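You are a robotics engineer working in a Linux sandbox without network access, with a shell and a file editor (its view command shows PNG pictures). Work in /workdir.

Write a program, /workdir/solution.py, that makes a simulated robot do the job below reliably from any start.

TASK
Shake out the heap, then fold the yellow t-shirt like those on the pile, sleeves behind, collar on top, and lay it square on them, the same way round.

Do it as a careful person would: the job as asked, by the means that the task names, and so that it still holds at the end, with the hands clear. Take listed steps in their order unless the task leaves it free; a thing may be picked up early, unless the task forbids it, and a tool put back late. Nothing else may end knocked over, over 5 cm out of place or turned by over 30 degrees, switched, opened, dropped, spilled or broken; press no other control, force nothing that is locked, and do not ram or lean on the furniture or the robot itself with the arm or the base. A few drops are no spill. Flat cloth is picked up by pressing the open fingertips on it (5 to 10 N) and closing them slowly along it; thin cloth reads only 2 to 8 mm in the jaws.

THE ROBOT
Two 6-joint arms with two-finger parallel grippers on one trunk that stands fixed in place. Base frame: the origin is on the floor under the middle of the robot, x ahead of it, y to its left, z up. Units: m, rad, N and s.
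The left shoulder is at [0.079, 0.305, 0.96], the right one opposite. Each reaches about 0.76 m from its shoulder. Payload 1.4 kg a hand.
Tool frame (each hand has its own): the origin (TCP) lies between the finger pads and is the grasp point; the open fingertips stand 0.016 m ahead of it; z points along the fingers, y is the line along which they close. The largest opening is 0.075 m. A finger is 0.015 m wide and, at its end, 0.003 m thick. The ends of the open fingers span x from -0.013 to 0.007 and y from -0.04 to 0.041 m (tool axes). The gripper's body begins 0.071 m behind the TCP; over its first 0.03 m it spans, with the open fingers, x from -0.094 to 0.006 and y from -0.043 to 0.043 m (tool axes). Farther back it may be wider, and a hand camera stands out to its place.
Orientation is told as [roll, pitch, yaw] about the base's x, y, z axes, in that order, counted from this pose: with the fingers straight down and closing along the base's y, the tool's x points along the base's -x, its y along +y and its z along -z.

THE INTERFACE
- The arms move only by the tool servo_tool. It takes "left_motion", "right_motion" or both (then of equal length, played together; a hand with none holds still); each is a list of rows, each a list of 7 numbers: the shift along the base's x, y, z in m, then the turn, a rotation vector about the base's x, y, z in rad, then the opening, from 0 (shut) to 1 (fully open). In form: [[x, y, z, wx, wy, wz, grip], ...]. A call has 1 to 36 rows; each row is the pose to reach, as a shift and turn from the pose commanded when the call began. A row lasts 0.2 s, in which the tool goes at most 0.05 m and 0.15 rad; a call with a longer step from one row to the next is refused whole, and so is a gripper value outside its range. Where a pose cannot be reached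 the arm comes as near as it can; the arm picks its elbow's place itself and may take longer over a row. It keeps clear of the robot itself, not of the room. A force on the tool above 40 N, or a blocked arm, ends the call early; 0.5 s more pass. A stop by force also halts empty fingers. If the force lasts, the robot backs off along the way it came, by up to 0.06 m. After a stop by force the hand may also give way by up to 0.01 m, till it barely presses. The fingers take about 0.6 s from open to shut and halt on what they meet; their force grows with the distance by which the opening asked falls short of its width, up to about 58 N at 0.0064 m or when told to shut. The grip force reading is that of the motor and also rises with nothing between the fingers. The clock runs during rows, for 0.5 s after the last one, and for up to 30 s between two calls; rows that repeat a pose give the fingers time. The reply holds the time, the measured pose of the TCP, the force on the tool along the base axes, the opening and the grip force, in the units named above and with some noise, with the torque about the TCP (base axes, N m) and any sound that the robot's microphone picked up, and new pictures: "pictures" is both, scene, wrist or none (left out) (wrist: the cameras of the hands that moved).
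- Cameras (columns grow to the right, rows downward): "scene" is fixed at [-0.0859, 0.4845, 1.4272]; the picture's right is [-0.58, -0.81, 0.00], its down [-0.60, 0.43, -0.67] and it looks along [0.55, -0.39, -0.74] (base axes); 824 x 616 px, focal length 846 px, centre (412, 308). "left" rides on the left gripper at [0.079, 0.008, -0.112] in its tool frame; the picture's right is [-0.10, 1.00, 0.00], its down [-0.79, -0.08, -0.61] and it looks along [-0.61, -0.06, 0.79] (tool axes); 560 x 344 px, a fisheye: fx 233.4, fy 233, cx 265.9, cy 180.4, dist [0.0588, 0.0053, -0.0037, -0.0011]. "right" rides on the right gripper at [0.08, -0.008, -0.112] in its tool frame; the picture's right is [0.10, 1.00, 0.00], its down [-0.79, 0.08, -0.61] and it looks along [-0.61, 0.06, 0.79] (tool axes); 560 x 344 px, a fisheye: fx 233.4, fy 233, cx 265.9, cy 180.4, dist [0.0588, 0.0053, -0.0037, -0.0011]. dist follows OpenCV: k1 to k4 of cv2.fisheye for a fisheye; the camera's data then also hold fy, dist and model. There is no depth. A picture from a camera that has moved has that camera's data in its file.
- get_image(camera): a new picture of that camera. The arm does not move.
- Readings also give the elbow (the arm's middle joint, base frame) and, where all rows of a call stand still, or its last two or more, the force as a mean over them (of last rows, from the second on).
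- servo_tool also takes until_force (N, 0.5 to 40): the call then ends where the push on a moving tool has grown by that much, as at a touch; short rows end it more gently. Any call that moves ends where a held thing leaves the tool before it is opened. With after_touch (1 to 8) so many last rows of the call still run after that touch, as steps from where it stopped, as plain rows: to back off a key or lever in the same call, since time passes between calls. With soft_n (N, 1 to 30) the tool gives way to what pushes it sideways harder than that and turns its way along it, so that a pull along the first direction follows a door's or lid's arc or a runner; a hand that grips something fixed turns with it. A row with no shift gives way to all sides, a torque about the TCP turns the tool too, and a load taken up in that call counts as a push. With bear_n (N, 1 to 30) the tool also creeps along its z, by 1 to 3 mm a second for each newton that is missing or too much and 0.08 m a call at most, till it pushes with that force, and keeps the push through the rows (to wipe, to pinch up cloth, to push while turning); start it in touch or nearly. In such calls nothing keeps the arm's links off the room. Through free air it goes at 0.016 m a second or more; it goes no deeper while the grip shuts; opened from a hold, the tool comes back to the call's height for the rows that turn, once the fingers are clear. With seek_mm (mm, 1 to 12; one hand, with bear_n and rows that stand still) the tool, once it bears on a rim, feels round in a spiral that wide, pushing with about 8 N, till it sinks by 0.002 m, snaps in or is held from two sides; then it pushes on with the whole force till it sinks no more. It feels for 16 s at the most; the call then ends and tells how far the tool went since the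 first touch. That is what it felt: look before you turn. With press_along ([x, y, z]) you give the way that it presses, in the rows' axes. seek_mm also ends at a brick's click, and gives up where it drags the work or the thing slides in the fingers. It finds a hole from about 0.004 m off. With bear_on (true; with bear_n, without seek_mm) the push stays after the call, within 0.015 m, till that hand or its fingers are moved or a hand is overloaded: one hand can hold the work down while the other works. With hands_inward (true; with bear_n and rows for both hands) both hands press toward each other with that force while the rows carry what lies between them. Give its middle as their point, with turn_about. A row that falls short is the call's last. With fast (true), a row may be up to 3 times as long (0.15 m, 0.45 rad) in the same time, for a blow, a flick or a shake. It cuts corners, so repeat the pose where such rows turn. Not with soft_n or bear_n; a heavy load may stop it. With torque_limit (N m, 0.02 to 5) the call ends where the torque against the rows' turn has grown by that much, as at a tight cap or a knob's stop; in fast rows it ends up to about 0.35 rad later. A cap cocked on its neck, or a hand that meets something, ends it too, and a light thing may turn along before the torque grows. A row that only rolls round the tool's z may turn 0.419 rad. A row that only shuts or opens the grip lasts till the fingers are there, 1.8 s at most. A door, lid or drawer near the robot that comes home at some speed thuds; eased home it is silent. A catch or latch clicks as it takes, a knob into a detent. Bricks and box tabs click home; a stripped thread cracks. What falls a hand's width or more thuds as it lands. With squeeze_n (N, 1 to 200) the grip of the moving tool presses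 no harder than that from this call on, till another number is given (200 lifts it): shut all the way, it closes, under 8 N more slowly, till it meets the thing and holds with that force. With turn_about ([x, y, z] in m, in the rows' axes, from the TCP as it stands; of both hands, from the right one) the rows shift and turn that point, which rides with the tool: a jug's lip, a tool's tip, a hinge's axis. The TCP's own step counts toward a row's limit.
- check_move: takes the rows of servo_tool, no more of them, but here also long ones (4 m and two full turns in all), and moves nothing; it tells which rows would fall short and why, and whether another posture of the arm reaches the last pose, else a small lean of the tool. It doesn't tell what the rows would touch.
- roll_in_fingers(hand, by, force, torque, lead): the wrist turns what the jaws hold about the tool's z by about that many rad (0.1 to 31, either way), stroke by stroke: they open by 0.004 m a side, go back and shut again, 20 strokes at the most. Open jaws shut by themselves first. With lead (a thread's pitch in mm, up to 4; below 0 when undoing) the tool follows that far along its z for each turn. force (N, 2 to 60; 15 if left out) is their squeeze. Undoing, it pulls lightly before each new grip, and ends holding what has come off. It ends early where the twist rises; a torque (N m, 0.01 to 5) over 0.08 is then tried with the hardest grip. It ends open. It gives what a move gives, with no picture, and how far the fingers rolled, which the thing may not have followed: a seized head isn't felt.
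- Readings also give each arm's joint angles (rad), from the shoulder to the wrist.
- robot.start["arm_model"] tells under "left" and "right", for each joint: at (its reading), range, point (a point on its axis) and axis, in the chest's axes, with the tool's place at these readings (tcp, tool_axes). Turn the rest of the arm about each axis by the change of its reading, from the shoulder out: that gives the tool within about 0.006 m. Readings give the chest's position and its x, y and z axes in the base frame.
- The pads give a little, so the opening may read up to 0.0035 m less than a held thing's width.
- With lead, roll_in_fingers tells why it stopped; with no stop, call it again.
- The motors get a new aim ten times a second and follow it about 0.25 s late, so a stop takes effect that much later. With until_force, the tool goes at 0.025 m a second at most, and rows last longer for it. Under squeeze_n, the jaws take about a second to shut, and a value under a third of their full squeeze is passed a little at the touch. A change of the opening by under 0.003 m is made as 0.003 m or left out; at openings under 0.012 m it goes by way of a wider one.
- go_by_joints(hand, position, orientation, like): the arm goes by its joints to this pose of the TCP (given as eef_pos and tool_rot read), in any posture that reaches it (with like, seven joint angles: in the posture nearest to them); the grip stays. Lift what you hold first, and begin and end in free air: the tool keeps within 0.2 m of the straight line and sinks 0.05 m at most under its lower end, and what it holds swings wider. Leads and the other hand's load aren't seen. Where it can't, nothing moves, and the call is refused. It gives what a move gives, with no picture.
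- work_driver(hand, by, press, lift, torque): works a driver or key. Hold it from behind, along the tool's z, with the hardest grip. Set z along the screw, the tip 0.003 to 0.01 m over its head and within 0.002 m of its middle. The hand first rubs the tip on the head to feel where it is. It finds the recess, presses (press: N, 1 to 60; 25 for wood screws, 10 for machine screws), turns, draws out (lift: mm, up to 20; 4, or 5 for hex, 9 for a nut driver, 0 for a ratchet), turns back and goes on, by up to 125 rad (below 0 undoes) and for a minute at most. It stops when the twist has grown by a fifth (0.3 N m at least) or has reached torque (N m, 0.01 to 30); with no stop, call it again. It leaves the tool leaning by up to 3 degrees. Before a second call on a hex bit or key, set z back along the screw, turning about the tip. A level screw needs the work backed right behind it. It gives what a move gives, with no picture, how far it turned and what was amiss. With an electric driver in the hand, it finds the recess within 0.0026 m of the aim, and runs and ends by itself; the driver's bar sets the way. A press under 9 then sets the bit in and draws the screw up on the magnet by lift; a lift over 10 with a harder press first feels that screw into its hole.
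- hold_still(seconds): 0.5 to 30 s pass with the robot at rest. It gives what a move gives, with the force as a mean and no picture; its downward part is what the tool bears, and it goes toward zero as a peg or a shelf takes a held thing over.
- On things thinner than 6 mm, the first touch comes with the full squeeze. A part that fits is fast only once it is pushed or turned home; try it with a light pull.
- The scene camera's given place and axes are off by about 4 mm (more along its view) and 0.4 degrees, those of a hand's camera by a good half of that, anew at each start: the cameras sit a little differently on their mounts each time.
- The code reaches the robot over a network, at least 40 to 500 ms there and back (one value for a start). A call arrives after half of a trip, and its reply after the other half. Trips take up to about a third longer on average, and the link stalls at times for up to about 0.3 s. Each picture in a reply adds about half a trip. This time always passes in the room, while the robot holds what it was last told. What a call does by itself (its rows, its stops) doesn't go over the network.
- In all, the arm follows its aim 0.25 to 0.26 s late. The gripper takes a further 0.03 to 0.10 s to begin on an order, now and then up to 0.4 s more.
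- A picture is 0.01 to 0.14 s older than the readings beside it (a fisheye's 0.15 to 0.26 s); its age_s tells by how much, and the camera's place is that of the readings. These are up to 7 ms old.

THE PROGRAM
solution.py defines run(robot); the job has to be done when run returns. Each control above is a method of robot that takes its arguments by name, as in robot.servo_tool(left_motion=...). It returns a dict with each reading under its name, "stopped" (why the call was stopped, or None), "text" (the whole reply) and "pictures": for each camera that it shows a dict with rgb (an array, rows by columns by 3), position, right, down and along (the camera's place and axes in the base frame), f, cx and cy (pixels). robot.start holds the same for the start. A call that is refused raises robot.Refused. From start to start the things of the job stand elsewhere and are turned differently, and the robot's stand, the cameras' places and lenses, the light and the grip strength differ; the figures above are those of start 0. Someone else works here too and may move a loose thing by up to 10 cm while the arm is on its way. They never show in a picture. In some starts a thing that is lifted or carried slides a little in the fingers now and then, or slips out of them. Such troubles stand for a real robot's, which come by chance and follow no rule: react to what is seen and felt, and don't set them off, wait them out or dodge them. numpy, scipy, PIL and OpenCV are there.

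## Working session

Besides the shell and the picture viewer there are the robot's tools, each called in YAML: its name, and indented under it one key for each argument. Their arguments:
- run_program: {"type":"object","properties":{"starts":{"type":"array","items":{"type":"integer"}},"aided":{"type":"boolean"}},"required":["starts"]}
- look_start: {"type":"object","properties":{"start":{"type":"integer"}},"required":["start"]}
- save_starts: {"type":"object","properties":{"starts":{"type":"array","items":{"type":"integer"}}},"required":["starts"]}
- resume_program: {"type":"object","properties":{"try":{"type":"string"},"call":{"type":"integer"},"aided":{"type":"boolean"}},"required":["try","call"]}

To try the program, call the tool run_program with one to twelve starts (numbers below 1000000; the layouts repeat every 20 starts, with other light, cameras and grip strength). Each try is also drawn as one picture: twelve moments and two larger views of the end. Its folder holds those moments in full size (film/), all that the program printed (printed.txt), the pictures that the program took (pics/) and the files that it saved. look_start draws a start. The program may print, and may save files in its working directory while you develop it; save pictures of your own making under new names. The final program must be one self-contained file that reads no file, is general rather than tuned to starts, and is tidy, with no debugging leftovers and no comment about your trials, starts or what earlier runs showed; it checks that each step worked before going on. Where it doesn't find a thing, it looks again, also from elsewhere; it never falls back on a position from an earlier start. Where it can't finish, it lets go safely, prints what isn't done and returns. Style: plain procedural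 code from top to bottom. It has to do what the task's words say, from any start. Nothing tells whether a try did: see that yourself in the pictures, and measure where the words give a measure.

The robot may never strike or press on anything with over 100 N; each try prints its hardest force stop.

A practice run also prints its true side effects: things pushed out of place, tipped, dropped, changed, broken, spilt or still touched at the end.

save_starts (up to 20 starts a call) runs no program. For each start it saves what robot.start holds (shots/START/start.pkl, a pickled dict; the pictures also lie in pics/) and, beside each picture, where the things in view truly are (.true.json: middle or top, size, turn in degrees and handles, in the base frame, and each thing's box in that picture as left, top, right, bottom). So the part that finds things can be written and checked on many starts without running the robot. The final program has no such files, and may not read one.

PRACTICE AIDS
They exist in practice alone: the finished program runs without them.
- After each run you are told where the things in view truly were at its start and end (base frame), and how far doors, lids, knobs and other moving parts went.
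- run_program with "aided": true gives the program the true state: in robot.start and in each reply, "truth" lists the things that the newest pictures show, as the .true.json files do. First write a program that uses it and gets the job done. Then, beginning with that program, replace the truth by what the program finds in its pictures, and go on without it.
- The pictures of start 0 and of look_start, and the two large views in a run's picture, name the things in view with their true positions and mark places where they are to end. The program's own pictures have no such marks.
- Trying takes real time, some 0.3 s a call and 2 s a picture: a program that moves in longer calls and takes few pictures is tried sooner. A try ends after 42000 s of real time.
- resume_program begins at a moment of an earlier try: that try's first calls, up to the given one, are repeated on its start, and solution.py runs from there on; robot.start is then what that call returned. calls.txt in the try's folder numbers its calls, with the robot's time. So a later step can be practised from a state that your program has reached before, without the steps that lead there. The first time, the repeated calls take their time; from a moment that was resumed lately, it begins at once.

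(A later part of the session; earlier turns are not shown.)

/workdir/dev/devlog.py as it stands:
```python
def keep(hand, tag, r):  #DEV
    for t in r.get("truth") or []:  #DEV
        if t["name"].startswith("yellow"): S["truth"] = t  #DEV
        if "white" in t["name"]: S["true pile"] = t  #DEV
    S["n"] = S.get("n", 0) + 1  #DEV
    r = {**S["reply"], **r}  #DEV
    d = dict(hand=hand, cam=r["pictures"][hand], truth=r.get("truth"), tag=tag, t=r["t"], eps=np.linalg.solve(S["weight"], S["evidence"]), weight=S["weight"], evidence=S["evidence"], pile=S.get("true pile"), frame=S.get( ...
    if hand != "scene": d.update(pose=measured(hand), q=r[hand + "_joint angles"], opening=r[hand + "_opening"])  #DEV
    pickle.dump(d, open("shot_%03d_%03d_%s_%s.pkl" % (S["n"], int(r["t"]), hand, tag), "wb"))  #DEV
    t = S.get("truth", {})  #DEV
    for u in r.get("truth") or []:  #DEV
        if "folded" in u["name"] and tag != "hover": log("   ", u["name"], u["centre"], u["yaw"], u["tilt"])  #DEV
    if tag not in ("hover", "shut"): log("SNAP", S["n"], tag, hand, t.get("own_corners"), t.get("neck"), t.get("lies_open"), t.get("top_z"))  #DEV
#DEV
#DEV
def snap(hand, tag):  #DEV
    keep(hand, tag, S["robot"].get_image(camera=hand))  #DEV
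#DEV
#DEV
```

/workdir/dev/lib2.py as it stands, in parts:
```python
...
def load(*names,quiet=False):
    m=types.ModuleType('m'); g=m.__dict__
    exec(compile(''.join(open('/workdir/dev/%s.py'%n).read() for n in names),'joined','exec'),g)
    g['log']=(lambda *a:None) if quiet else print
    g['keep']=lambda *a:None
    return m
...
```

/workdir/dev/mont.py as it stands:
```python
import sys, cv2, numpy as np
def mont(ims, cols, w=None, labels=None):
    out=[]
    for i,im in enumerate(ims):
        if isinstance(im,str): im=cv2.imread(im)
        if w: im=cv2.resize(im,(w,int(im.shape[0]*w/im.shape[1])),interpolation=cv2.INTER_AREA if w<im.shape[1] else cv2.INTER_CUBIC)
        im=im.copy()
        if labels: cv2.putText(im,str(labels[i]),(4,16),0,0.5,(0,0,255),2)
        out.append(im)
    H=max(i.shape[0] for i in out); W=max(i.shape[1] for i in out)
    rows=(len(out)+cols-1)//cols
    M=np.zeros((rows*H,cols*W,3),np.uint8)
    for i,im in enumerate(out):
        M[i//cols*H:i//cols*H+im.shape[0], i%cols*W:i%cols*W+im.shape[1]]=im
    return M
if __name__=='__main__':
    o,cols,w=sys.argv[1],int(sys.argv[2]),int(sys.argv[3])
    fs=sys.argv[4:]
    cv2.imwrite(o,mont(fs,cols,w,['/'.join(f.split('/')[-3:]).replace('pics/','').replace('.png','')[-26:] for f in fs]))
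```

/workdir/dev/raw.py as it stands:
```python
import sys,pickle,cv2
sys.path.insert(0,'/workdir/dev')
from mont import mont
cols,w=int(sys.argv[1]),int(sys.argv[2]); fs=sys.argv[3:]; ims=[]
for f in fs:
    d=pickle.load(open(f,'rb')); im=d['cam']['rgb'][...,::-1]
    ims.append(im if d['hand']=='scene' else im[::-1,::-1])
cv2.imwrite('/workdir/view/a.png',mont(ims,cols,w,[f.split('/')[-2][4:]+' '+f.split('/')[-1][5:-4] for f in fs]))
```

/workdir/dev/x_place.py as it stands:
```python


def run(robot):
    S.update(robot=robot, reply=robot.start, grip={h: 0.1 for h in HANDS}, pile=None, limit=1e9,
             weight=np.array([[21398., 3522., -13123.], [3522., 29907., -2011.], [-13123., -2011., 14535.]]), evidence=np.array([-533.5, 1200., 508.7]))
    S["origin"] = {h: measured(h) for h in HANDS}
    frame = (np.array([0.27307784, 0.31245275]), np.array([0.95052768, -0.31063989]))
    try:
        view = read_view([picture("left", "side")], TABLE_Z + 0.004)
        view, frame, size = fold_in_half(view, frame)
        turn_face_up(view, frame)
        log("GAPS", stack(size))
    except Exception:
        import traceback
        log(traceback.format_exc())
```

```bash
cd /workdir; grep -A100 "^HALF" runs/024_start21/log.txt | cut -c1-330; python3 dev/raw.py 4 400 $(ls runs/024_start21/shot_* | grep -v -E "pile|side|scene_towing")
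```

```text
HALF [0.204 0.23 ] [-0.104  0.136] [0.1   0.366]
MOVE flip
PINCH left (array([0.441, 0.342]), array([ 0.951, -0.311])) (1.2422388076135729, array([-0.004, -0.294])) r 0.386 opening 0.048
PINCH right (array([0.383, 0.199]), array([ 0.951, -0.311])) (1.2808261009132886, array([0.251, 0.508])) r 0.592 opening 0.048
  t=339.1 (5s) left to [0.444 0.336 0.819] y1.2 [-0.  -0.3] err [ 0.002 -0.001  0.001] [ 0.009 -0.001  0.011] F [0.5, -0.5, 2.1] open 0.0482   
  t=339.1 (5s) right to [0.386 0.194 0.817] y1.3 [0.3 0.5] err [-0.003 -0.007  0.004] [ 0.004 -0.002 -0.017] F [0.1, -0.4, 2.1] open 0.0475   
shift left [-0.002  0.004] agree 0.99
shift right [-0.01   0.006] agree 0.98
eps [-0.015  0.044  0.032]
  t=341.1 (21s) left to [0.442 0.34  0.755] y1.2 [-0.  -0.3] err [-0.001 -0.002  0.004] [-0.026  0.002  0.   ] F [-4.6, -1.4, 7.7] open 0.0482   
  t=341.1 (21s) right to [0.376 0.2   0.755] y1.3 [0.3 0.5] err [0.002 0.001 0.011] [ 0.006 -0.007  0.004] F [-1.6, -3.3, 17.6] open 0.0475   
  t=341.8 (15s) right to [0.376 0.2   0.763] y1.3 [0.3 0.5] err [0.002 0.001 0.005] [ 0.009 -0.009  0.003] F [-2.6, -3.7, 9.7] open 0.0475   
  t=348.0 (125s) left to [0.465 0.333 0.755] y1.2 [-0.  -0.3] err [-0.005 -0.005  0.005] [-0.038  0.016 -0.007] F [-1.4, 1.7, 6.0] open 0.0068   
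  t=348.0 (125s) right to [0.399 0.192 0.763] y1.3 [0.3 0.5] err [0.003 0.007 0.008] [ 0.029 -0.019  0.01 ] F [-5.2, -6.0, 8.3] open 0.0066   
  t=351.2 (51s) left to [0.25  0.313 0.985] y1.7 [ 0.  -0.3] err [ 0.001 -0.003 -0.   ] [-0.007 -0.004 -0.003] F [3.7, 0.3, 0.5] open 0.0066   
  t=351.2 (51s) right to [0.25  0.167 0.985] y1.7 [0.  0.5] err [-0.002 -0.002 -0.003] [-0.005  0.001  0.01 ] F [3.1, 5.3, 1.0] open 0.0064   
  t=354.2 (39s) left to [0.51  0.313 0.772] y1.7 [-0.2 -0.3] err [-0.004  0.002 -0.   ] [-0.007  0.004 -0.002] F [-9.8, -1.9, 3.1] open 0.0066   
  t=354.2 (39s) right to [0.51  0.167 0.772] y1.7 [0.1 0.9] err [-0.001  0.008  0.007] [ 0.024 -0.001  0.   ] F [-11.3, -8.3, 5.1] open 0.0064   
  t=356.8 (30s) left to [0.554 0.326 0.893] y1.7 [ 0.1 -0.3] err [ 0.004 -0.    -0.005] [ 0.009  0.006 -0.001] F [-0.2, -0.8, -2.4] open 0.0297   
  t=356.8 (30s) right to [0.542 0.128 0.897] y1.7 [0.2 1. ] err [ 0.002 -0.007 -0.011] [-0.021  0.004 -0.01 ] F [-2.1, -1.1, -3.1] open 0.0304   
  t=361.0 (6s) left to [0.11  0.656 1.251] y-2.9 [0.1 0.8] err [-0.     0.003  0.003] [ 0.014  0.    -0.005] F [1.0, 0.5, -3.0] open 0.007   
  t=361.0 (6s) right to [ 0.38 -0.23  0.98] y0.3 [0. 0.] err [0.    0.001 0.004] [ 0.003 -0.001  0.012] F [-2.9, -0.5, -2.6] open 0.0066   
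SNAP 7 pile left [[0.439, 0.162, 0.751], [0.414, 0.307, 0.742], [0.406, 0.22, 0.747], [0.434, 0.159, 0.754]] [0.345, 0.215, 0.742] 0.29 0.797
FOLDED pale (array([0.02 , 0.643]), array([0.869, 0.495])) score 0.82 print [ 0.001 -0.037] 0.003172
  t=364.7 (5s) left to [-0.015  0.623  0.862] y2.1 [0. 0.] err [-0.002 -0.004  0.004] [0.002 0.001 0.015] F [0.4, 0.2, 1.9] open 0.007   
    folded white t-shirt [0.046, 0.622, 0.771] -60.0 0
    folded blue t-shirt [0.053, 0.629, 0.75] -62.0 0
SNAP 8 pileclose left [[0.439, 0.162, 0.751], [0.414, 0.307, 0.742], [0.406, 0.22, 0.747], [0.434, 0.159, 0.754]] [0.345, 0.215, 0.742] 0.29 0.797
PILE (array([0.02 , 0.643]), array([0.869, 0.495])) close (array([0.018, 0.651]), array([0.869, 0.495])) 0.65775794 true {'name': 'folded white t-shirt', 'centre': [0.046, 0.622, 0.771], 'size': [0.189, 0.229, 0.021], 'yaw': -60.0, 'tilt': 0, 'foot_top_z': [0.761, 0.782]}
  t=369.7 (7s) left to [0.407 0.204 1.251] y1.7 [ 0.8 -0.2] err [-0.002  0.006 -0.002] [ 0.011  0.001 -0.006] F [0.9, 0.1, -0.3] open 0.007   
  t=369.7 (7s) right to [ 0.38 -0.23  0.98] y0.3 [0. 0.] err [-0.001 -0.002  0.   ] [ 0.002  0.003 -0.   ] F [4.4, 1.3, 2.0] open 0.0066   
SNAP 9 flipped left [[0.439, 0.162, 0.751], [0.414, 0.307, 0.742], [0.406, 0.22, 0.747], [0.434, 0.159, 0.754]] [0.345, 0.215, 0.742] 0.29 0.797
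FOLDED yellow (array([0.454, 0.242]), array([-0.995, -0.1  ])) score 0.85 print [-0.004 -0.023] 0.002656
FOLDED pale (array([0.02 , 0.643]), array([0.869, 0.495])) score 0.82 print [ 0.001 -0.037] 0.003172
FINAL [-0.563  0.179] 2.7241393610698488 {'name': 'yellow t-shirt', 'centre': [0.467, 0.239, 0.758], 'corners': [[0.362, 0.139, 0.755], [0.562, 0.17, 0.762], [0.531, 0.337, 0.753], [0.344, 0.333, 0.741]], 'top_z': 0.797, 'own_corners': [[0.439, 0.162, 0.751], [0.414, 0.307, 0.742], [0.406, 0.22, 0.747], [0.434, 0.159, 0.754]], '
MOVE tow
PINCH left (array([0.571, 0.254]), array([-0.995, -0.1  ])) (-1.3516011373026426, array([ 0.001, -0.429])) r 0.505 opening 0.053
  t=375.9 (9s) left to [0.563 0.258 0.817] y-1.4 [ 0.  -0.4] err [ 0.002 -0.003 -0.001] [ 0.005 -0.004  0.008] F [-1.4, 0.5, 0.0] open 0.0528   
shift left [-0.01  -0.004] agree 0.97
eps [-0.014  0.044  0.032]
  t=377.7 (16s) left to [0.554 0.251 0.754] y-1.5 [-0.1 -0.4] err [-0.003 -0.003  0.007] [-0.005  0.016  0.004] F [9.5, 0.3, 9.5] open 0.0528   
  t=383.9 (70s) left to [0.527 0.249 0.754] y-1.5 [-0.1 -0.4] err [ 0.001 -0.002  0.008] [-0.009 -0.001  0.003] F [4.1, 0.9, 11.5] open 0.0055   
  t=391.7 (102s) left to [0.132 0.732 0.873] y1.9 [0. 0.] err [-0.002  0.002 -0.002] [ 0.001 -0.002 -0.017] F [0.5, 10.6, 0.2] open 0.0033   
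  t=393.1 (19s) left to [0.07  0.684 0.901] y2.1 [0. 0.] err [-0.    -0.001  0.   ] [-0.    -0.003 -0.015] F [0.7, 1.6, -0.6] open 0.0033   
    folded white t-shirt [0.046, 0.622, 0.771] -60.0 0
    folded blue t-shirt [0.053, 0.629, 0.75] -62.0 0
SNAP 11 towing left [[0.134, 0.77, 0.754], [0.187, 0.659, 0.744], [0.177, 0.718, 0.754], [0.136, 0.776, 0.754]] [0.241, 0.713, 0.742] 0.22 0.899
EDGES 0.09199999999999997 0.08099999999999996 [0.002 0.061]
  t=395.3 (34s) left to [-0.061  0.591  0.828] y2.1 [0. 0.] err [-0.003  0.     0.   ] [ 0.009 -0.003  0.009] F [1.2, -0.4, 2.4] open 0.0033   
    folded white t-shirt [0.001, 0.585, 0.771] -53.0 0
    folded blue t-shirt [0.053, 0.629, 0.75] -63.0 0
SNAP 12 laid left [[0.045, 0.717, 0.795], [0.118, 0.625, 0.792], [0.094, 0.666, 0.785], [0.046, 0.722, 0.798]] [0.148, 0.665, 0.791] 0.26 0.828
  t=397.8 (32s) left to [-0.086  0.579  0.94 ] y2.1 [0. 0.] err [ 0.003 -0.001 -0.001] [-0.005 -0.001  0.01 ] F [1.0, 0.3, -2.9] open 0.0253   
    folded white t-shirt [0.001, 0.585, 0.771] -53.0 0
    folded blue t-shirt [0.053, 0.629, 0.75] -63.0 0
SNAP 13 released left [[0.045, 0.718, 0.794], [0.118, 0.625, 0.79], [0.094, 0.666, 0.784], [0.046, 0.723, 0.796]] [0.148, 0.667, 0.787] 0.27 0.829
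    folded white t-shirt [0.001, 0.585, 0.771] -53.0 0
    folded blue t-shirt [0.053, 0.629, 0.75] -63.0 0
SNAP 14 released scene [[0.045, 0.718, 0.794], [0.118, 0.625, 0.79], [0.094, 0.666, 0.784], [0.046, 0.723, 0.796]] [0.148, 0.667, 0.787] 0.27 0.829
  t=401.6 (4s) left to [0.025 0.658 1.251] y-2.6 [-0.1  0.8] err [-0.004  0.001  0.001] [-0.002  0.012 -0.01 ] F [0.3, -1.2, -3.3] open 0.0084   
  t=401.6 (4s) right to [ 0.38 -0.23  0.98] y0.3 [0. 0.] err [0.001 0.001 0.   ] [ 0.003 -0.002 -0.003] F [1.5, -0.5, 1.0] open 0.0066   
SNAP 15 flipped left [[0.045, 0.718, 0.794], [0.118, 0.625, 0.79], [0.094, 0.666, 0.784], [0.046, 0.723, 0.796]] [0.148, 0.667, 0.787] 0.27 0.829
FOLDED yellow (array([0.016, 0.638]), array([0.922, 0.387])) score 0.82 print [-0.006 -0.015] 0.002832
FOLDED pale (array([0.02 , 0.643]), array([0.869, 0.495])) score 0.82 print [ 0.001 -0.037] 0.003168
FINAL [-0.002 -0.006] -0.11998126558689526 {'name': 'yellow t-shirt', 'centre': [0.037, 0.628, 0.797], 'corners': [[-0.008, 0.519, 0.803], [0.17, 0.576, 0.764], [0.105, 0.742, 0.783], [-0.083, 0.652, 0.806]], 'top_z': 0.829, 'own_corners': [[0.045, 0.718, 0.794], [0.118, 0.625, 0.79], [0.094, 0.666, 0.784], [0.046, 0.723, 0.796]
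GAPS [[0.011 0.01 ]
 [0.008 0.007]]
```

View /workdir/view/a.png

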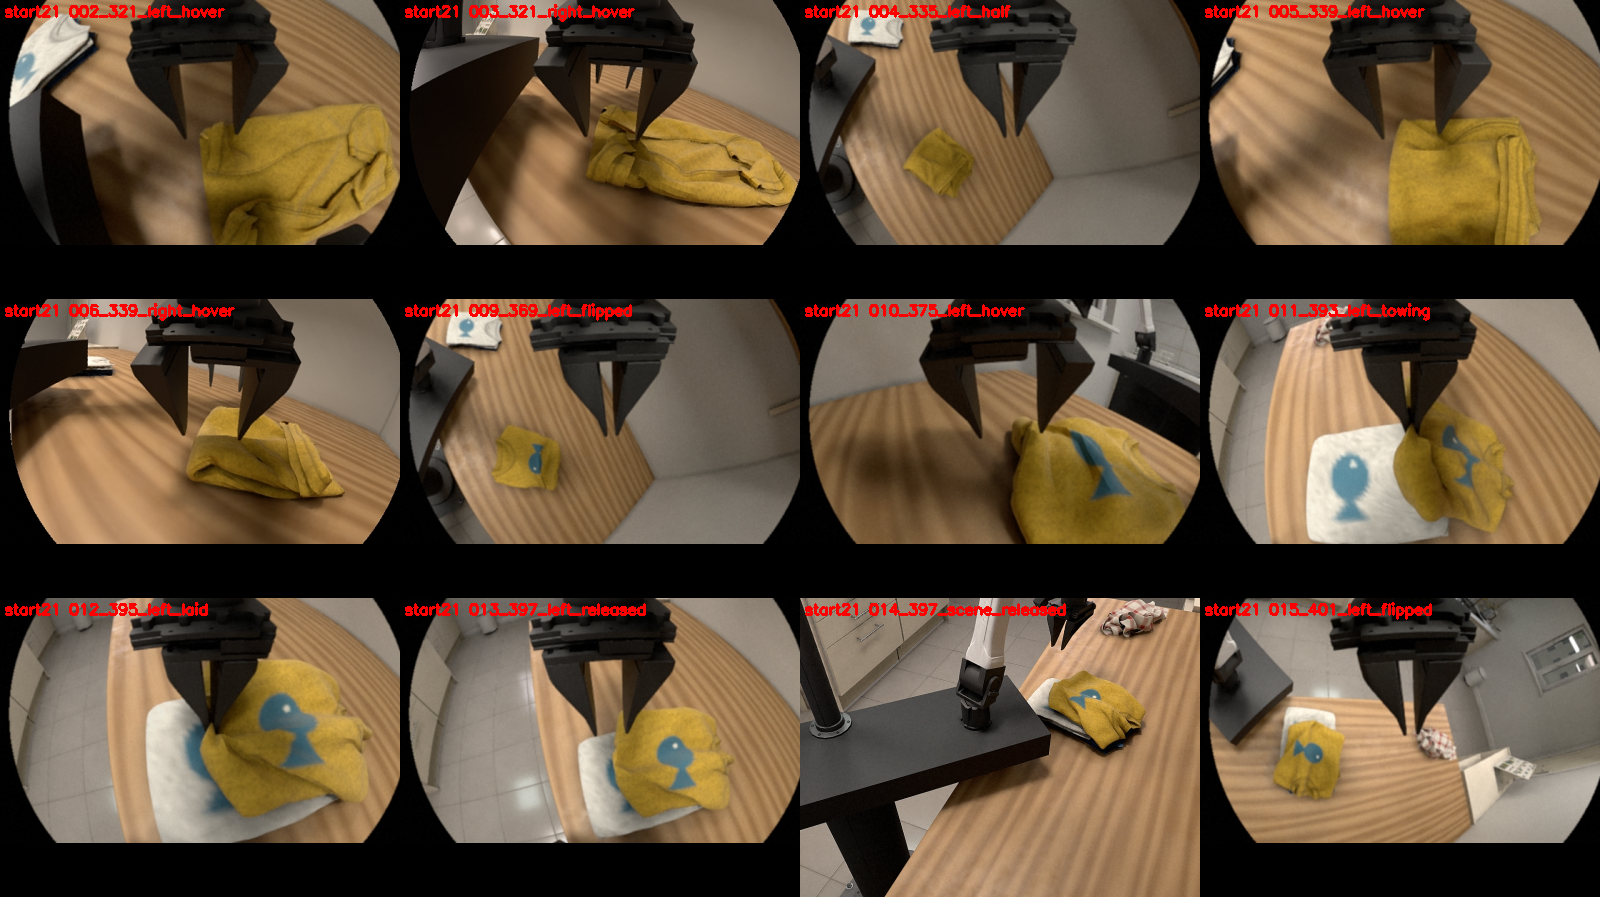

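```bash
cd /workdir; for d in runs/01[1-9]_start10 runs/01[1-8]_* runs/02[2-4]*; do echo $d $(stat -c %y $d/solution.py | cut -c1-19) $(stat -c %y $d/film.png | cut -c1-19) $(head -1 $d/log.txt | cut -c1-40) $(wc -l < $d/calls.txt); done | sort -u; cat runs/024_start21/calls.txt | tail -22;  python3 - <<'EOF'
import pickle,cv2,numpy as np,glob
def im(p): 
    d=pickle.load(open(glob.glob('runs/'+p)[0],'rb')); a=d['cam']['rgb'][...,::-1]; return a if d['hand']=='scene' else a[::-1,::-1]
z=lambda p:cv2.resize(im(p)[120:344,220:520],(780,580),interpolation=cv2.INTER_CUBIC)
cv2.imwrite('view/a.png',np.vstack([np.hstack([z('023*/shot_014*'),z('024*/shot_011*')]),np.hstack([z('024*/shot_010*'),z('024*/shot_012*')])]))
EOF
```

```text
runs/011_start10 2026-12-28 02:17:40 1970-01-01 00:00:00 Traceback (most recent call last): 116
runs/012_start10 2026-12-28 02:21:33 1970-01-01 00:00:00 SNAP begin left [[0.216, 0.175, 0.742], 164
runs/013_start10 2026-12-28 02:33:57 1970-01-01 00:00:00 SNAP begin left [[0.216, 0.175, 0.742], 170
runs/014_start10 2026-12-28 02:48:27 1970-01-01 00:00:00 SNAP begin left [[0.644, 0.185, 0.746], 194
runs/015_start10 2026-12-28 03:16:46 1970-01-01 00:00:00 t=338.4 (52.1s real) left to [0.085 0. 198
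runs/016_start0 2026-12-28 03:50:55 1970-01-01 00:00:00 t=3.6 (8s) left to [0.407 0.204 1.251] 38
runs/016_start1 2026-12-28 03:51:27 1970-01-01 00:00:00 t=3.5 (7s) left to [0.407 0.204 1.251] 15
runs/016_start10 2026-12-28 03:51:29 1970-01-01 00:00:00 t=3.4 (8s) left to [0.407 0.204 1.251] 101
runs/016_start11 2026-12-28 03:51:24 1970-01-01 00:00:00 t=3.5 (8s) left to [0.407 0.204 1.251] 65
runs/016_start2 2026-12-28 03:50:55 1970-01-01 00:00:00 t=3.7 (9s) left to [0.407 0.204 1.251] 119
runs/016_start3 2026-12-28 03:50:55 1970-01-01 00:00:00 t=3.4 (9s) left to [0.407 0.204 1.251] 13
runs/016_start4 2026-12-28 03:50:52 1970-01-01 00:00:00 t=3.4 (9s) left to [0.407 0.204 1.251] 21
runs/016_start5 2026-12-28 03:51:26 1970-01-01 00:00:00 t=3.6 (8s) left to [0.407 0.204 1.251] 32
runs/016_start6 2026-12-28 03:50:54 1970-01-01 00:00:00 t=3.4 (8s) left to [0.407 0.204 1.251] 99
runs/016_start7 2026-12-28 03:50:55 1970-01-01 00:00:00 t=3.5 (8s) left to [0.407 0.204 1.251] 71
runs/016_start8 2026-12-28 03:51:28 1970-01-01 00:00:00 t=3.4 (8s) left to [0.407 0.204 1.251] 22
runs/016_start9 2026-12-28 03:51:29 1970-01-01 00:00:00 t=3.4 (9s) left to [0.407 0.204 1.251] 15
runs/017_start0 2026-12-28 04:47:53 1970-01-01 00:00:00 t=3.5 (7s) left to [0.407 0.204 1.251] 305
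runs/017_start1 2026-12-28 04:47:54 1970-01-01 00:00:00 t=3.4 (6s) left to [0.407 0.204 1.251] 305
runs/017_start2 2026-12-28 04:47:54 1970-01-01 00:00:00 t=3.5 (6s) left to [0.407 0.204 1.251] 305
runs/018_start17 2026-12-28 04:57:28 1970-01-01 00:00:00 t=6.0 (9s) left to [0.11 0.656 1.251] 244
runs/018_start3 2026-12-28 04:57:28 1970-01-01 00:00:00 t=6.0 (10s) left to [0.11 0.656 1.251 244
runs/019_start10 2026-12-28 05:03:26 1970-01-01 00:00:00 t=3.8 (7s) left to [0.407 0.204 1.251] 183
runs/022_start21 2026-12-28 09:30:07 1970-01-01 00:00:00 SNAP 1 side left [[0.31, 0.254, 0.762], 184
runs/023_start21 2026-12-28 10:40:18 1970-01-01 00:00:00 SNAP 1 side left [[0.31, 0.254, 0.762], 198
runs/024_start21 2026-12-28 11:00:11 1970-01-01 00:00:00 SNAP 1 side left [[0.31, 0.254, 0.762], 186
165 354.2 s servo_tool
166 356.8 s servo_tool
167 361.0 s servo_tool
168 361.1 s get_image
169 364.7 s servo_tool
170 364.8 s get_image
171 369.7 s servo_tool
172 369.8 s get_image
173 375.9 s servo_tool
174 375.9 s get_image
175 377.7 s servo_tool
176 383.9 s servo_tool
177 391.7 s servo_tool
178 393.1 s servo_tool
179 393.2 s get_image
180 395.3 s servo_tool
181 395.4 s get_image
182 397.8 s servo_tool
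183 397.9 s get_image
184 398.0 s get_image
185 401.6 s servo_tool
186 401.7 s get_image
```

View /workdir/view/a.png

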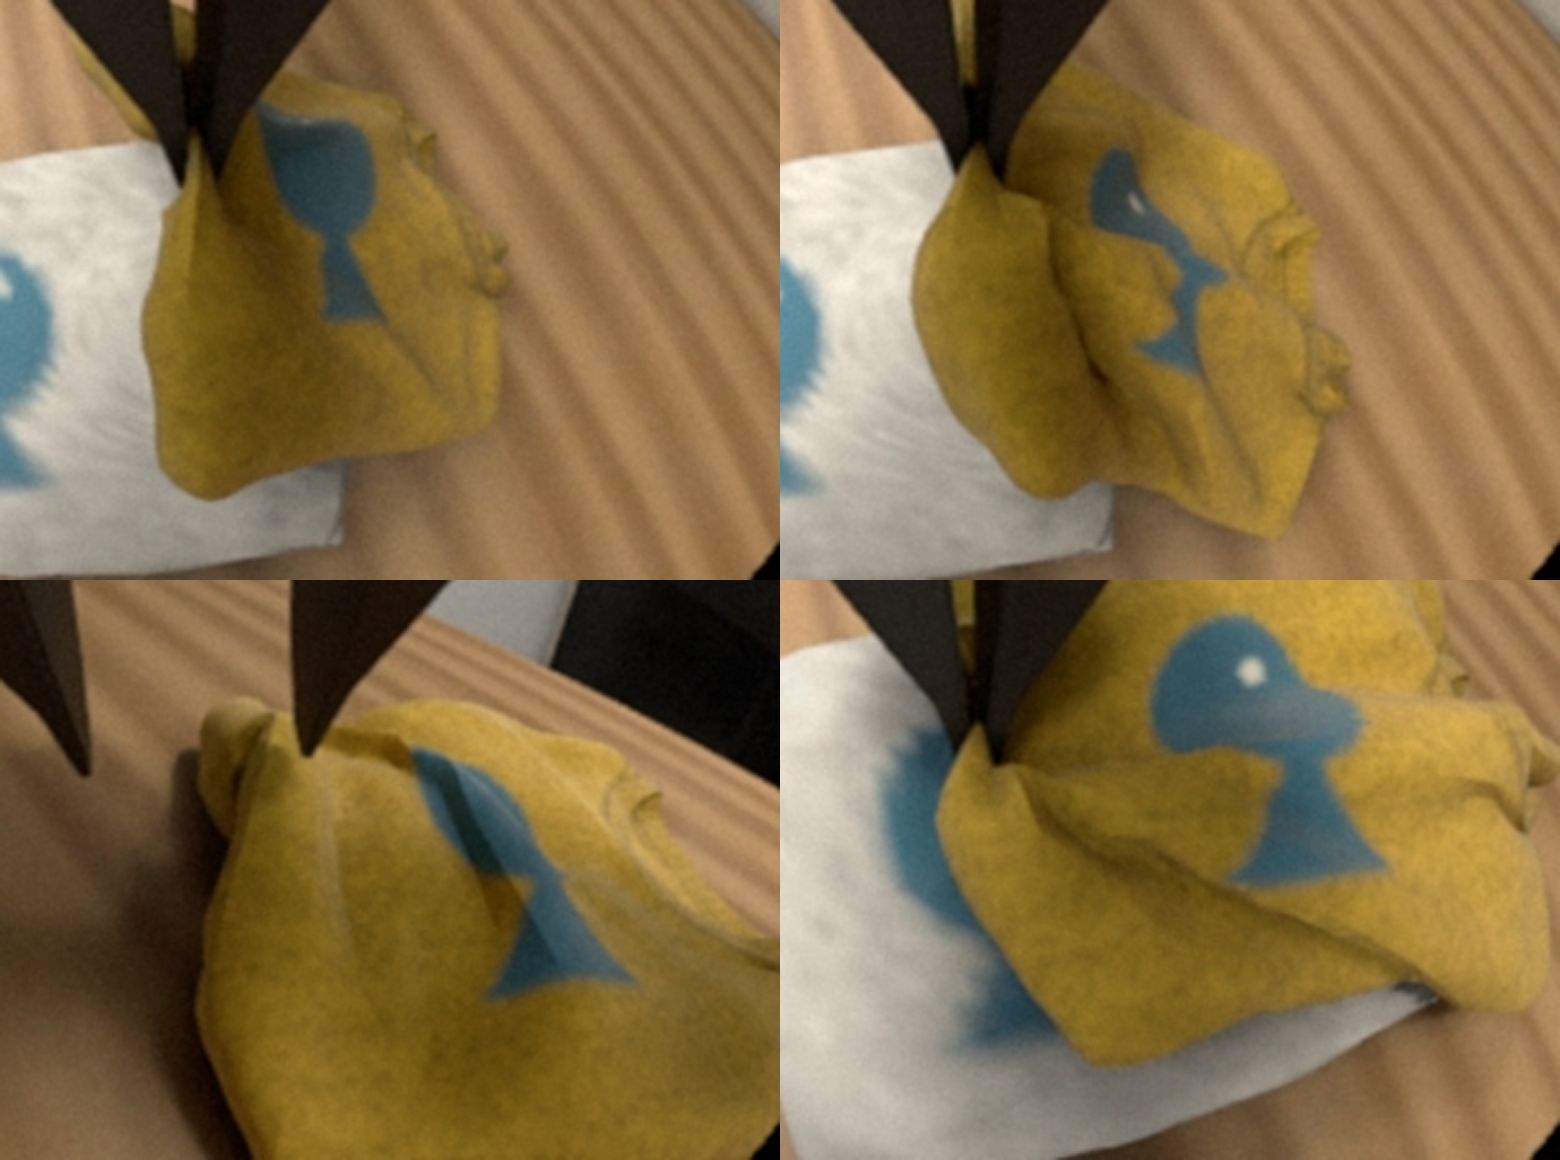

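```bash
cd /workdir/dev; cat mk.sh; wc -l m1.py m2.py devlog.py m3.py m4.py x_place.py; cat m1.py
```

```text
#!/bin/bash
cd /workdir/dev; f=""; for n in m1 m2 devlog m3 m4 "$@"; do f="$f $n.py"; done; cat $f > ../solution.py
  357 m1.py
  260 m2.py
   19 devlog.py
  172 m3.py
  403 m4.py
   15 x_place.py
 1226 total
"""Shakes out the yellow t-shirt, folds it and lays it on the pile.

The shirt is lifted, shaken and laid out until it lies flat on its front. Both sides are folded
onto its back and the hem onto the shoulders. It is then turned over and drawn onto the pile.
"""
import itertools
import math
import pickle  #DEV
import time  #DEV

import cv2
import numpy as np
from scipy.ndimage import gaussian_filter1d, maximum_filter1d
from scipy.optimize import least_squares
from scipy.spatial.transform import Rotation
np.set_printoptions(precision=3, suppress=True, linewidth=200)  #DEV

# The robot
HANDS = ("left", "right")
BASE = {"left": np.array([0.06, 0.3, 0.96]), "right": np.array([0.06, -0.3, 0.96])}
LOW = np.array([-2.5, -1.5, 0.06, -1.51, -1.5, -2.03])
HIGH = np.array([2.5, 2.03, 3.03, 1.51, 1.5, 2.03])
UP = np.array([0.0, 0.0, 1.0])
DOWN = np.diag([-1.0, 1.0, -1.0])
TOOL = np.array([0.044, 0.0, 0.1663])
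WIDEST = 0.075
BEAM = (np.array([-0.166, -0.435, 0.8]), np.array([0.166, 0.435, 0.86]))
SHELL = np.array([[x, side * y, z, radius] for side in (1, -1) for x, y, z, radius in (
    (0.005, 0.02, 0.01, 0.002), (0.004, 0.03, -0.043, 0.005), (-0.039, 0.018, -0.034, 0.015), (0.091, 0, -0.119, 0.01),
    (-0.004, 0.035, -0.065, 0.01), (-0.076, 0.025, -0.067, 0.023), (-0.049, 0, -0.144, 0.026))])
TIPS = np.array([[0.007, 0, 0.016], [-0.013, 0, 0.016]])
HULL = np.array([[x, y, -0.071] for x in (-0.094, 0.006) for y in (-0.055, 0, 0.055)]
                + [[x, y, -0.035] for x in (-0.045, 0.007) for y in (-0.05, 0, 0.05)]
                + [[x, y, z] for x in (0.062, 0.1) for y in (-0.022, 0.022) for z in (-0.095, -0.13)])
FINGER = np.array([[0.008, -0.001, 0.018], [0.008, 0.005, 0.018], [-0.014, -0.001, 0.018], [-0.014, 0.005, 0.018],
                   [0.008, -0.001, -0.065], [0.008, 0.03, -0.045], [0.008, 0.03, -0.065], [-0.07, -0.001, -0.05],
                   [-0.07, 0.03, -0.05]])
PALM = np.array([[x, y, z] for x in (0.008, -0.02, -0.09) for y in (-0.046, 0.046) for z in (-0.06, -0.085)])
LOOKOUT = np.array([-0.12, -0.04, 1.02, 1.38, -0.07, -1.88])
LEANS = sorted(itertools.product(np.arange(-2, 2, 0.08), repeat=2), key=np.linalg.norm)[:1400]

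# The table and the shirts
TABLE_Z = 0.74
WALL = (np.array([0.7071, -0.7071]), 0.575)
PILE_Z = 0.782
TOW_Z = PILE_Z + 0.103
SHIRT_WIDTH, SHIRT_LENGTH = 0.31, 0.425
FOLDED_WIDTH, FOLDED_LENGTH = 0.189, 0.229
PRINT_OFFSET = 0.035

# The map of the table as seen from above
CELL = 0.002
CORNER = np.array([-0.25, -0.25])
GRID = np.stack(np.meshgrid(np.arange(-0.25, 0.95, CELL), np.arange(-0.25, 1.1, CELL)), -1)

S = {}


class Trouble(Exception):
    """A step did not work."""


def log(*a):  #DEV
    with open("log.txt", "a") as f:  #DEV
        print(*a, file=f)  #DEV
#DEV
#DEV
# ---------------------------------------------------------------- geometry

def rot(v):
    return cv2.Rodrigues(np.asarray(v, float))[0]


def rotvec(R):
    return Rotation.from_matrix(R).as_rotvec()


def norm(v):
    return np.linalg.norm(v, axis=-1)


def unit(v):
    return np.asarray(v, float) / (norm(v) + 1e-12)


def wrap(a):
    return (a + np.pi) % (2 * np.pi) - np.pi


def at(xy, z):
    return np.array([xy[0], xy[1], z])


def heading(a):
    return np.stack([np.cos(a), np.sin(a)], -1)


def bearing(v):
    return math.atan2(v[1], v[0])


def left_of(v):
    return np.stack([-v[..., 1], v[..., 0]], -1)


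def local(points, frame):
    """A frame is an origin and a direction; gives how far the points lie to its left and along it."""
    return (points - frame[0]) @ np.array([left_of(frame[1]), frame[1]]).T


def world(points, frame):
    return frame[0] + np.asarray(points) @ np.array([left_of(frame[1]), frame[1]])


def off_pile(points, pile):
    """How far the points lie outside of the pile's edges."""
    return norm(np.maximum(np.abs(local(points, pile)) - [FOLDED_WIDTH / 2, FOLDED_LENGTH / 2], 0))


def ground(xy):
    return PILE_Z if S["pile"] and off_pile(xy, S["pile"]) < 0.01 else TABLE_Z


# ---------------------------------------------------------------- the arms

def forward(hand, q):
    out = at(heading(q[0]), 0)
    a = q[1] + q[2] + q[3]
    upper, fore, last, across = (math.sin(b) * out + math.cos(b) * UP
                                 for b in (q[1], q[1] + q[2] - 0.24, a, a + np.pi / 2))
    wrist = BASE[hand] + 0.02 * out + 0.264 * upper + 0.2522 * fore + 0.074 * last
    R = np.column_stack([across, np.cross(UP, out), last]) @ rot([-q[4], 0, 0]) @ rot([0, 0, q[5]])
    return wrist + R @ TOOL, R


def inverse(hand, p, R):
    """The joint angles for a pose, whatever their ranges."""
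    w = p - R @ TOOL - BASE[hand]
    az = bearing(w)
    out, side = at(heading(az), 0), at(heading(az + np.pi / 2), 0)
    a = math.atan2(R[:, 2] @ out, R[2, 2])
    if a < -0.6:
        a += 2 * np.pi
    across = math.cos(a) * out - math.sin(a) * UP
    r, h = w @ out - 0.02 - 0.074 * math.sin(a), w[2] - 0.074 * math.cos(a)
    c = min(1, max(-1, (r * r + h * h - 0.264 ** 2 - 0.2522 ** 2) / (2 * 0.264 * 0.2522)))
    bend = math.acos(c)
    first = math.atan2(r, h) - math.atan2(0.2522 * math.sin(bend), 0.264 + 0.2522 * c)
    return np.array([az, first, bend + 0.24, a - first - bend - 0.24, math.asin(min(1, max(-1, R[:, 2] @ side))),
                     math.atan2(-(across @ R[:, 1]), across @ R[:, 0])])


def azimuth(hand, p):
    return bearing(p[:2] - BASE[hand][:2])


def posed(yaw, lean):
    """The tool turned by yaw, its fingers leaning toward the level vector lean by its length."""
    return rot([lean[1], -lean[0], 0]) @ rot(yaw * UP) @ DOWN


def split(R):
    """The yaw and the lean of an orientation."""
    lean = unit(R[:2, 2]) * math.acos(np.clip(-R[2, 2], -1, 1))
    return bearing((rot([-lean[1], lean[0], 0]) @ R @ DOWN)[:, 0]), lean


def room(p, R):
    """How far the gripper stays from the beam, the shoulders and the wall."""
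    x, y, z = balls = (p + SHELL[:, :3] @ R.T).T
    to_beam = norm(np.maximum(np.maximum(BEAM[0] - balls.T, balls.T - BEAM[1]), 0))
    to_shoulder = norm(np.column_stack([x, np.abs(y), np.maximum(z - 0.02, 0.96)]) - BASE["left"]) - 0.065
    return (np.min([to_beam, to_shoulder, WALL[1] - WALL[0] @ [x, y]], 0) - SHELL[:, 3]).min()


def allowed(hand, p, R, floor=TABLE_Z, slack=0.0):
    """Whether the arm reaches the pose with the gripper clear of the table, the wall and the robot."""
    q = inverse(hand, p, R)
    return (q[2] > 0.55 + 14 * slack and np.all(q > LOW + slack) and np.all(q < HIGH - slack)
            and p[2] + (HULL @ R[2]).min() > floor + 0.012 and room(p, R) > 0.008 + 0.4 * slack)


def clearance(poses):
    """About how much room is left between the two arms."""
    parts = []
    for hand, (p, R) in poses.items():
        q = inverse(hand, p, R)
        elbow = BASE[hand] + at((0.02 + 0.264 * math.sin(q[1])) * heading(q[0]), 0.264 * math.cos(q[1]))
        joints = [BASE[hand], elbow, p - R @ TOOL, p + R @ [-0.044, 0, -0.09]]
        links = np.vstack([np.linspace(a, b, 10) for a, b in zip(joints, joints[1:])])
        parts.append((np.vstack([links, p + HULL @ R.T]), np.r_[[0.035] * len(links), [0] * len(HULL)]))
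    (a, thick_a), (b, thick_b) = parts
    return (norm(a[:, None] - b) - thick_a[:, None] - thick_b).min()


def pose_at(hand, p, yaw, lean=(0, 0), slack=0.01):
    """A pose at p, or else just above it, with the yaw and the lean nearest to those wished."""
    az = azimuth(hand, p)
    yaw = az + np.clip(wrap(yaw - az), -1.8, 1.8)
    for rise in np.arange(0, 0.1, 0.015):
        for extra in LEANS:
            R = posed(yaw, np.add(lean, extra))
            if allowed(hand, p + rise * UP, R, slack=slack):
                return p + rise * UP, R
    raise Trouble("a place is out of reach")


def turned_yaw(hand, p, turn):
    """The yaw at p for a hand that turns by so much on its way there, as far as its wrist allows."""
    here, R = measured(hand)
    roll = wrap(split(R)[0] - azimuth(hand, here)) + turn + azimuth(hand, here) - azimuth(hand, p)
    return azimuth(hand, p) + np.clip(roll, -1.8, 1.8)


def lifted(hand, pose, rise):
    return pose_at(hand, pose[0] + rise * UP, *split(pose[1]))


def stance(hand, edge, way, bite, lean=(0, 0), roll=0.0, dip=0.09):
    """How to stand on the cloth with one fingertip bite inside its edge and the other one outside; or None.

    Gives place, orientation, closing direction and opening. The outer finger dips a little lower, so that
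    it scoops the cloth toward the inner one. Where the edge is too far away the bite goes deeper.
    """
    best = None
    for depth in bite + np.array([0, 0.012, 0.025, 0.04]):
        spot, opening = edge + depth * way, min(depth + 0.018, WIDEST)
        az = azimuth(hand, spot)
        for off, flip in itertools.product(sorted(np.arange(-1.4, 1.41, 0.1), key=abs), (0, np.pi)):
            axis = heading(bearing(way) + off)
            yaw = az + wrap(bearing(axis) + np.pi / 2 + flip - az)
            wish = heading(yaw) @ lean
            for tilt in sorted(np.arange(-0.56, 0.57, 0.07), key=lambda t: abs(t - wish)):
                cost = abs(off) + 0.6 * abs(tilt - wish) + 0.15 * abs(yaw - az - roll) + 25 * (depth - bite)
                if best and cost >= best[0]:
                    break
                R = rot(dip * np.cross(at(axis, 0), UP)) @ posed(yaw, tilt * heading(yaw))
                tips = TIPS @ R.T
                lowest = np.average(tips, 0, np.exp(-(tips[:, 2] - tips[:, 2].min()) / 0.004))
                p = at(spot - opening / 2 * axis - lowest[:2], ground(spot) - tips[:, 2].min())
                if (allowed(hand, p, R, slack=0.02) and allowed(hand, p + 0.04 * UP, R)
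                        and allowed(hand, p + at(opening / 2 * axis, -0.015), R, floor=0, slack=0.01)):
                    best = (cost, p, R, axis, opening)
                    break
    return best and best[1:]


def measured(hand):
    reply = S["reply"]
    return np.array(reply[hand + "_eef_pos"]), Rotation.from_euler("xyz", reply[hand + "_tool_rot"]).as_matrix() @ DOWN


def fingertips(hand):
    p, R = measured(hand)
    return p + 0.016 * R[:, 2]


def holds(hand):
    return S["grip"][hand] == 0 and 0.0012 < S["reply"][hand + "_opening"] < 0.035


def play(paths, rest=0, pressing=False, **options):
    """paths: hand -> rows of place, orientation and grip. So many rows of rest follow.

    A move counts from where the hand stands, or from its last command if it is pressing on something.
    """
    count = max(map(len, paths.values())) + rest
    paths = {h: [(*S["origin"][h], None)] + rows + rows[-1:] * (count - len(rows)) for h, rows in paths.items()}
    for i in range(0, count, 36):
        motions, goals = {}, {h: rows[i:i + 37][-1] for h, rows in paths.items()}
        for h, rows in paths.items():
            p0, R0, _ = rows[i]
            motions[h + "_motion"] = [[*map(float, p - p0), *map(float, rotvec(R @ R0.T)), float(g)]
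                                      for p, R, g in rows[i + 1:i + 37]]
        t0 = time.time()  #DEV
        try:
            S["reply"] = S["robot"].servo_tool(**motions, **options)
        except S["robot"].Refused as refusal:
            raise Trouble(f"a move was refused: {refusal}")
        for h, (p, R, g) in goals.items():  #DEV
            r, m = S["reply"], measured(h)  #DEV
            log("  t=%.1f (%.0fs)" % (r["t"], time.time() - t0), h, "to", p, "y%.1f" % split(R)[0], np.round(split(R)[1], 1), "err", m[0] - p, rotvec(m[1] @ R.T), "F", r[h + "_force"], "open", r[h + "_opening"], r["stopped"] or "", [v for k, v in r.items() if k.startswith(h + " hand")] or "", r.get("sound", ""))  #DEV
        for h, (p, R, grip) in goals.items():
            S["grip"][h], S["origin"][h] = grip, measured(h)
        if S["reply"]["stopped"]:
            raise Trouble(f"a move was stopped: {S['reply']['stopped']}")
        if any(norm(measured(h)[0] - p) > 0.045 or norm(rotvec(measured(h)[1] @ R.T)) > 0.3 for h, (p, R, _) in goals.items()):
            raise Trouble("an arm fell short of its goal")
        if pressing:
            S["origin"].update({h: goal[:2] for h, goal in goals.items()})


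def line(a, b, grip, step=0.04, least=1):
    turn = rotvec(b[1] @ a[1].T)
    n = max(least, math.ceil(norm(b[0] - a[0]) / step), math.ceil(norm(turn) / 0.13))
    return [(a[0] + (b[0] - a[0]) * k / n, rot(turn * k / n) @ a[1], grip) for k in range(1, n + 1)]


def into_rows(paths, grip, step):
    """Cuts finely drawn paths of equal length into the rows of a move."""
    costs = [[max(norm(b[0] - a[0]) / step, norm(rotvec(b[1] @ a[1].T)) / 0.14, 1e-6) for a, b in zip(path, path[1:])]
             for path in paths.values()]
    clock = np.concatenate([[0], np.cumsum(np.max(costs, 0))])
    marks = np.interp(np.linspace(0, clock[-1], math.ceil(clock[-1]) + 1)[1:], clock, np.arange(len(clock)))
    rows = {h: [] for h in paths}
    for (h, path), mark in itertools.product(paths.items(), marks):
        i = min(int(mark), len(path) - 2)
        (p, R), (p1, R1) = path[i:i + 2]
        rows[h].append((p + (p1 - p) * (mark - i), rot(rotvec(R1 @ R.T) * (mark - i)) @ R, grip))
    return rows


def swing(hand, goal, grip):
    """Rows that take an empty hand to the goal by its joints."""
    start = S["origin"][hand]
    joints = np.linspace(inverse(hand, *start), inverse(hand, *goal), 25)[1:-1]
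    return into_rows({hand: [start] + [forward(hand, q) for q in joints] + [goal]}, grip, 0.047)[hand]


def carry_path(hand, points, R_end, counts):
    """Poses through the points that lean outward as far as the arm needs."""
    p0, R0 = S["origin"][hand]
    (yaw0, lean0), (yaw1, lean1) = split(R0), split(R_end)
    yaw0 = azimuth(hand, p0) + wrap(yaw0 - azimuth(hand, p0))
    yaw1 = azimuth(hand, points[-1]) + wrap(yaw1 - azimuth(hand, points[-1]))
    legs = [np.linspace(a, b, n + 1)[1:] for a, b, n in zip([p0] + points, points, counts)]
    places = np.vstack([p0] + legs)
    outward = np.array([azimuth(hand, p) for p in places])
    yaws = np.clip(np.linspace(yaw0, yaw1, len(places)), outward - 1.9, outward + 1.9)
    leans = np.linspace(lean0, lean1, len(places))
    needs = [0]
    for p, yaw, lean, out in zip(places[1:], yaws[1:], leans[1:], heading(outward[1:])):
        fitting = (e + 0.03 * (e > 0) for e in np.arange(0, 2.1, 0.04) if allowed(hand, p, posed(yaw, lean + e * out)))
        needs.append(next(fitting, needs[-1]))
    gone = np.concatenate([[0], np.cumsum(norm(np.diff(places, axis=0)))])
    path = [(p0, R0)]
    for p, yaw, lean, out, need, s in list(zip(places, yaws, leans, heading(outward), needs, gone))[1:]:
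        early = min(np.max(needs - 3 * np.abs(gone - s)), 6 * s, 6 * (gone[-1] - s))
        R = posed(yaw, lean + max(early, need) * out)
        path.append((p, R if allowed(hand, p, R) else posed(yaw, lean + need * out)))
    return path


def move_held(rows, **options):
    play(rows, **options)
    if not all(map(holds, rows)):
        raise Trouble("the shirt slipped out of the fingers")


def carry(plans, step=0.047):
    """plans: hand -> (places on the way, last pose). The hands pass their places together."""
    points = {h: [*via, end[0]] for h, (via, end) in plans.items()}
    legs = np.max([norm(np.diff([S["origin"][h][0]] + points[h], axis=0)) for h in plans], 0)
    counts = np.maximum(np.ceil(legs / 0.012).astype(int), 2)
    move_held(into_rows({h: carry_path(h, points[h], end[1], counts) for h, (_, end) in plans.items()}, 0, step))
```

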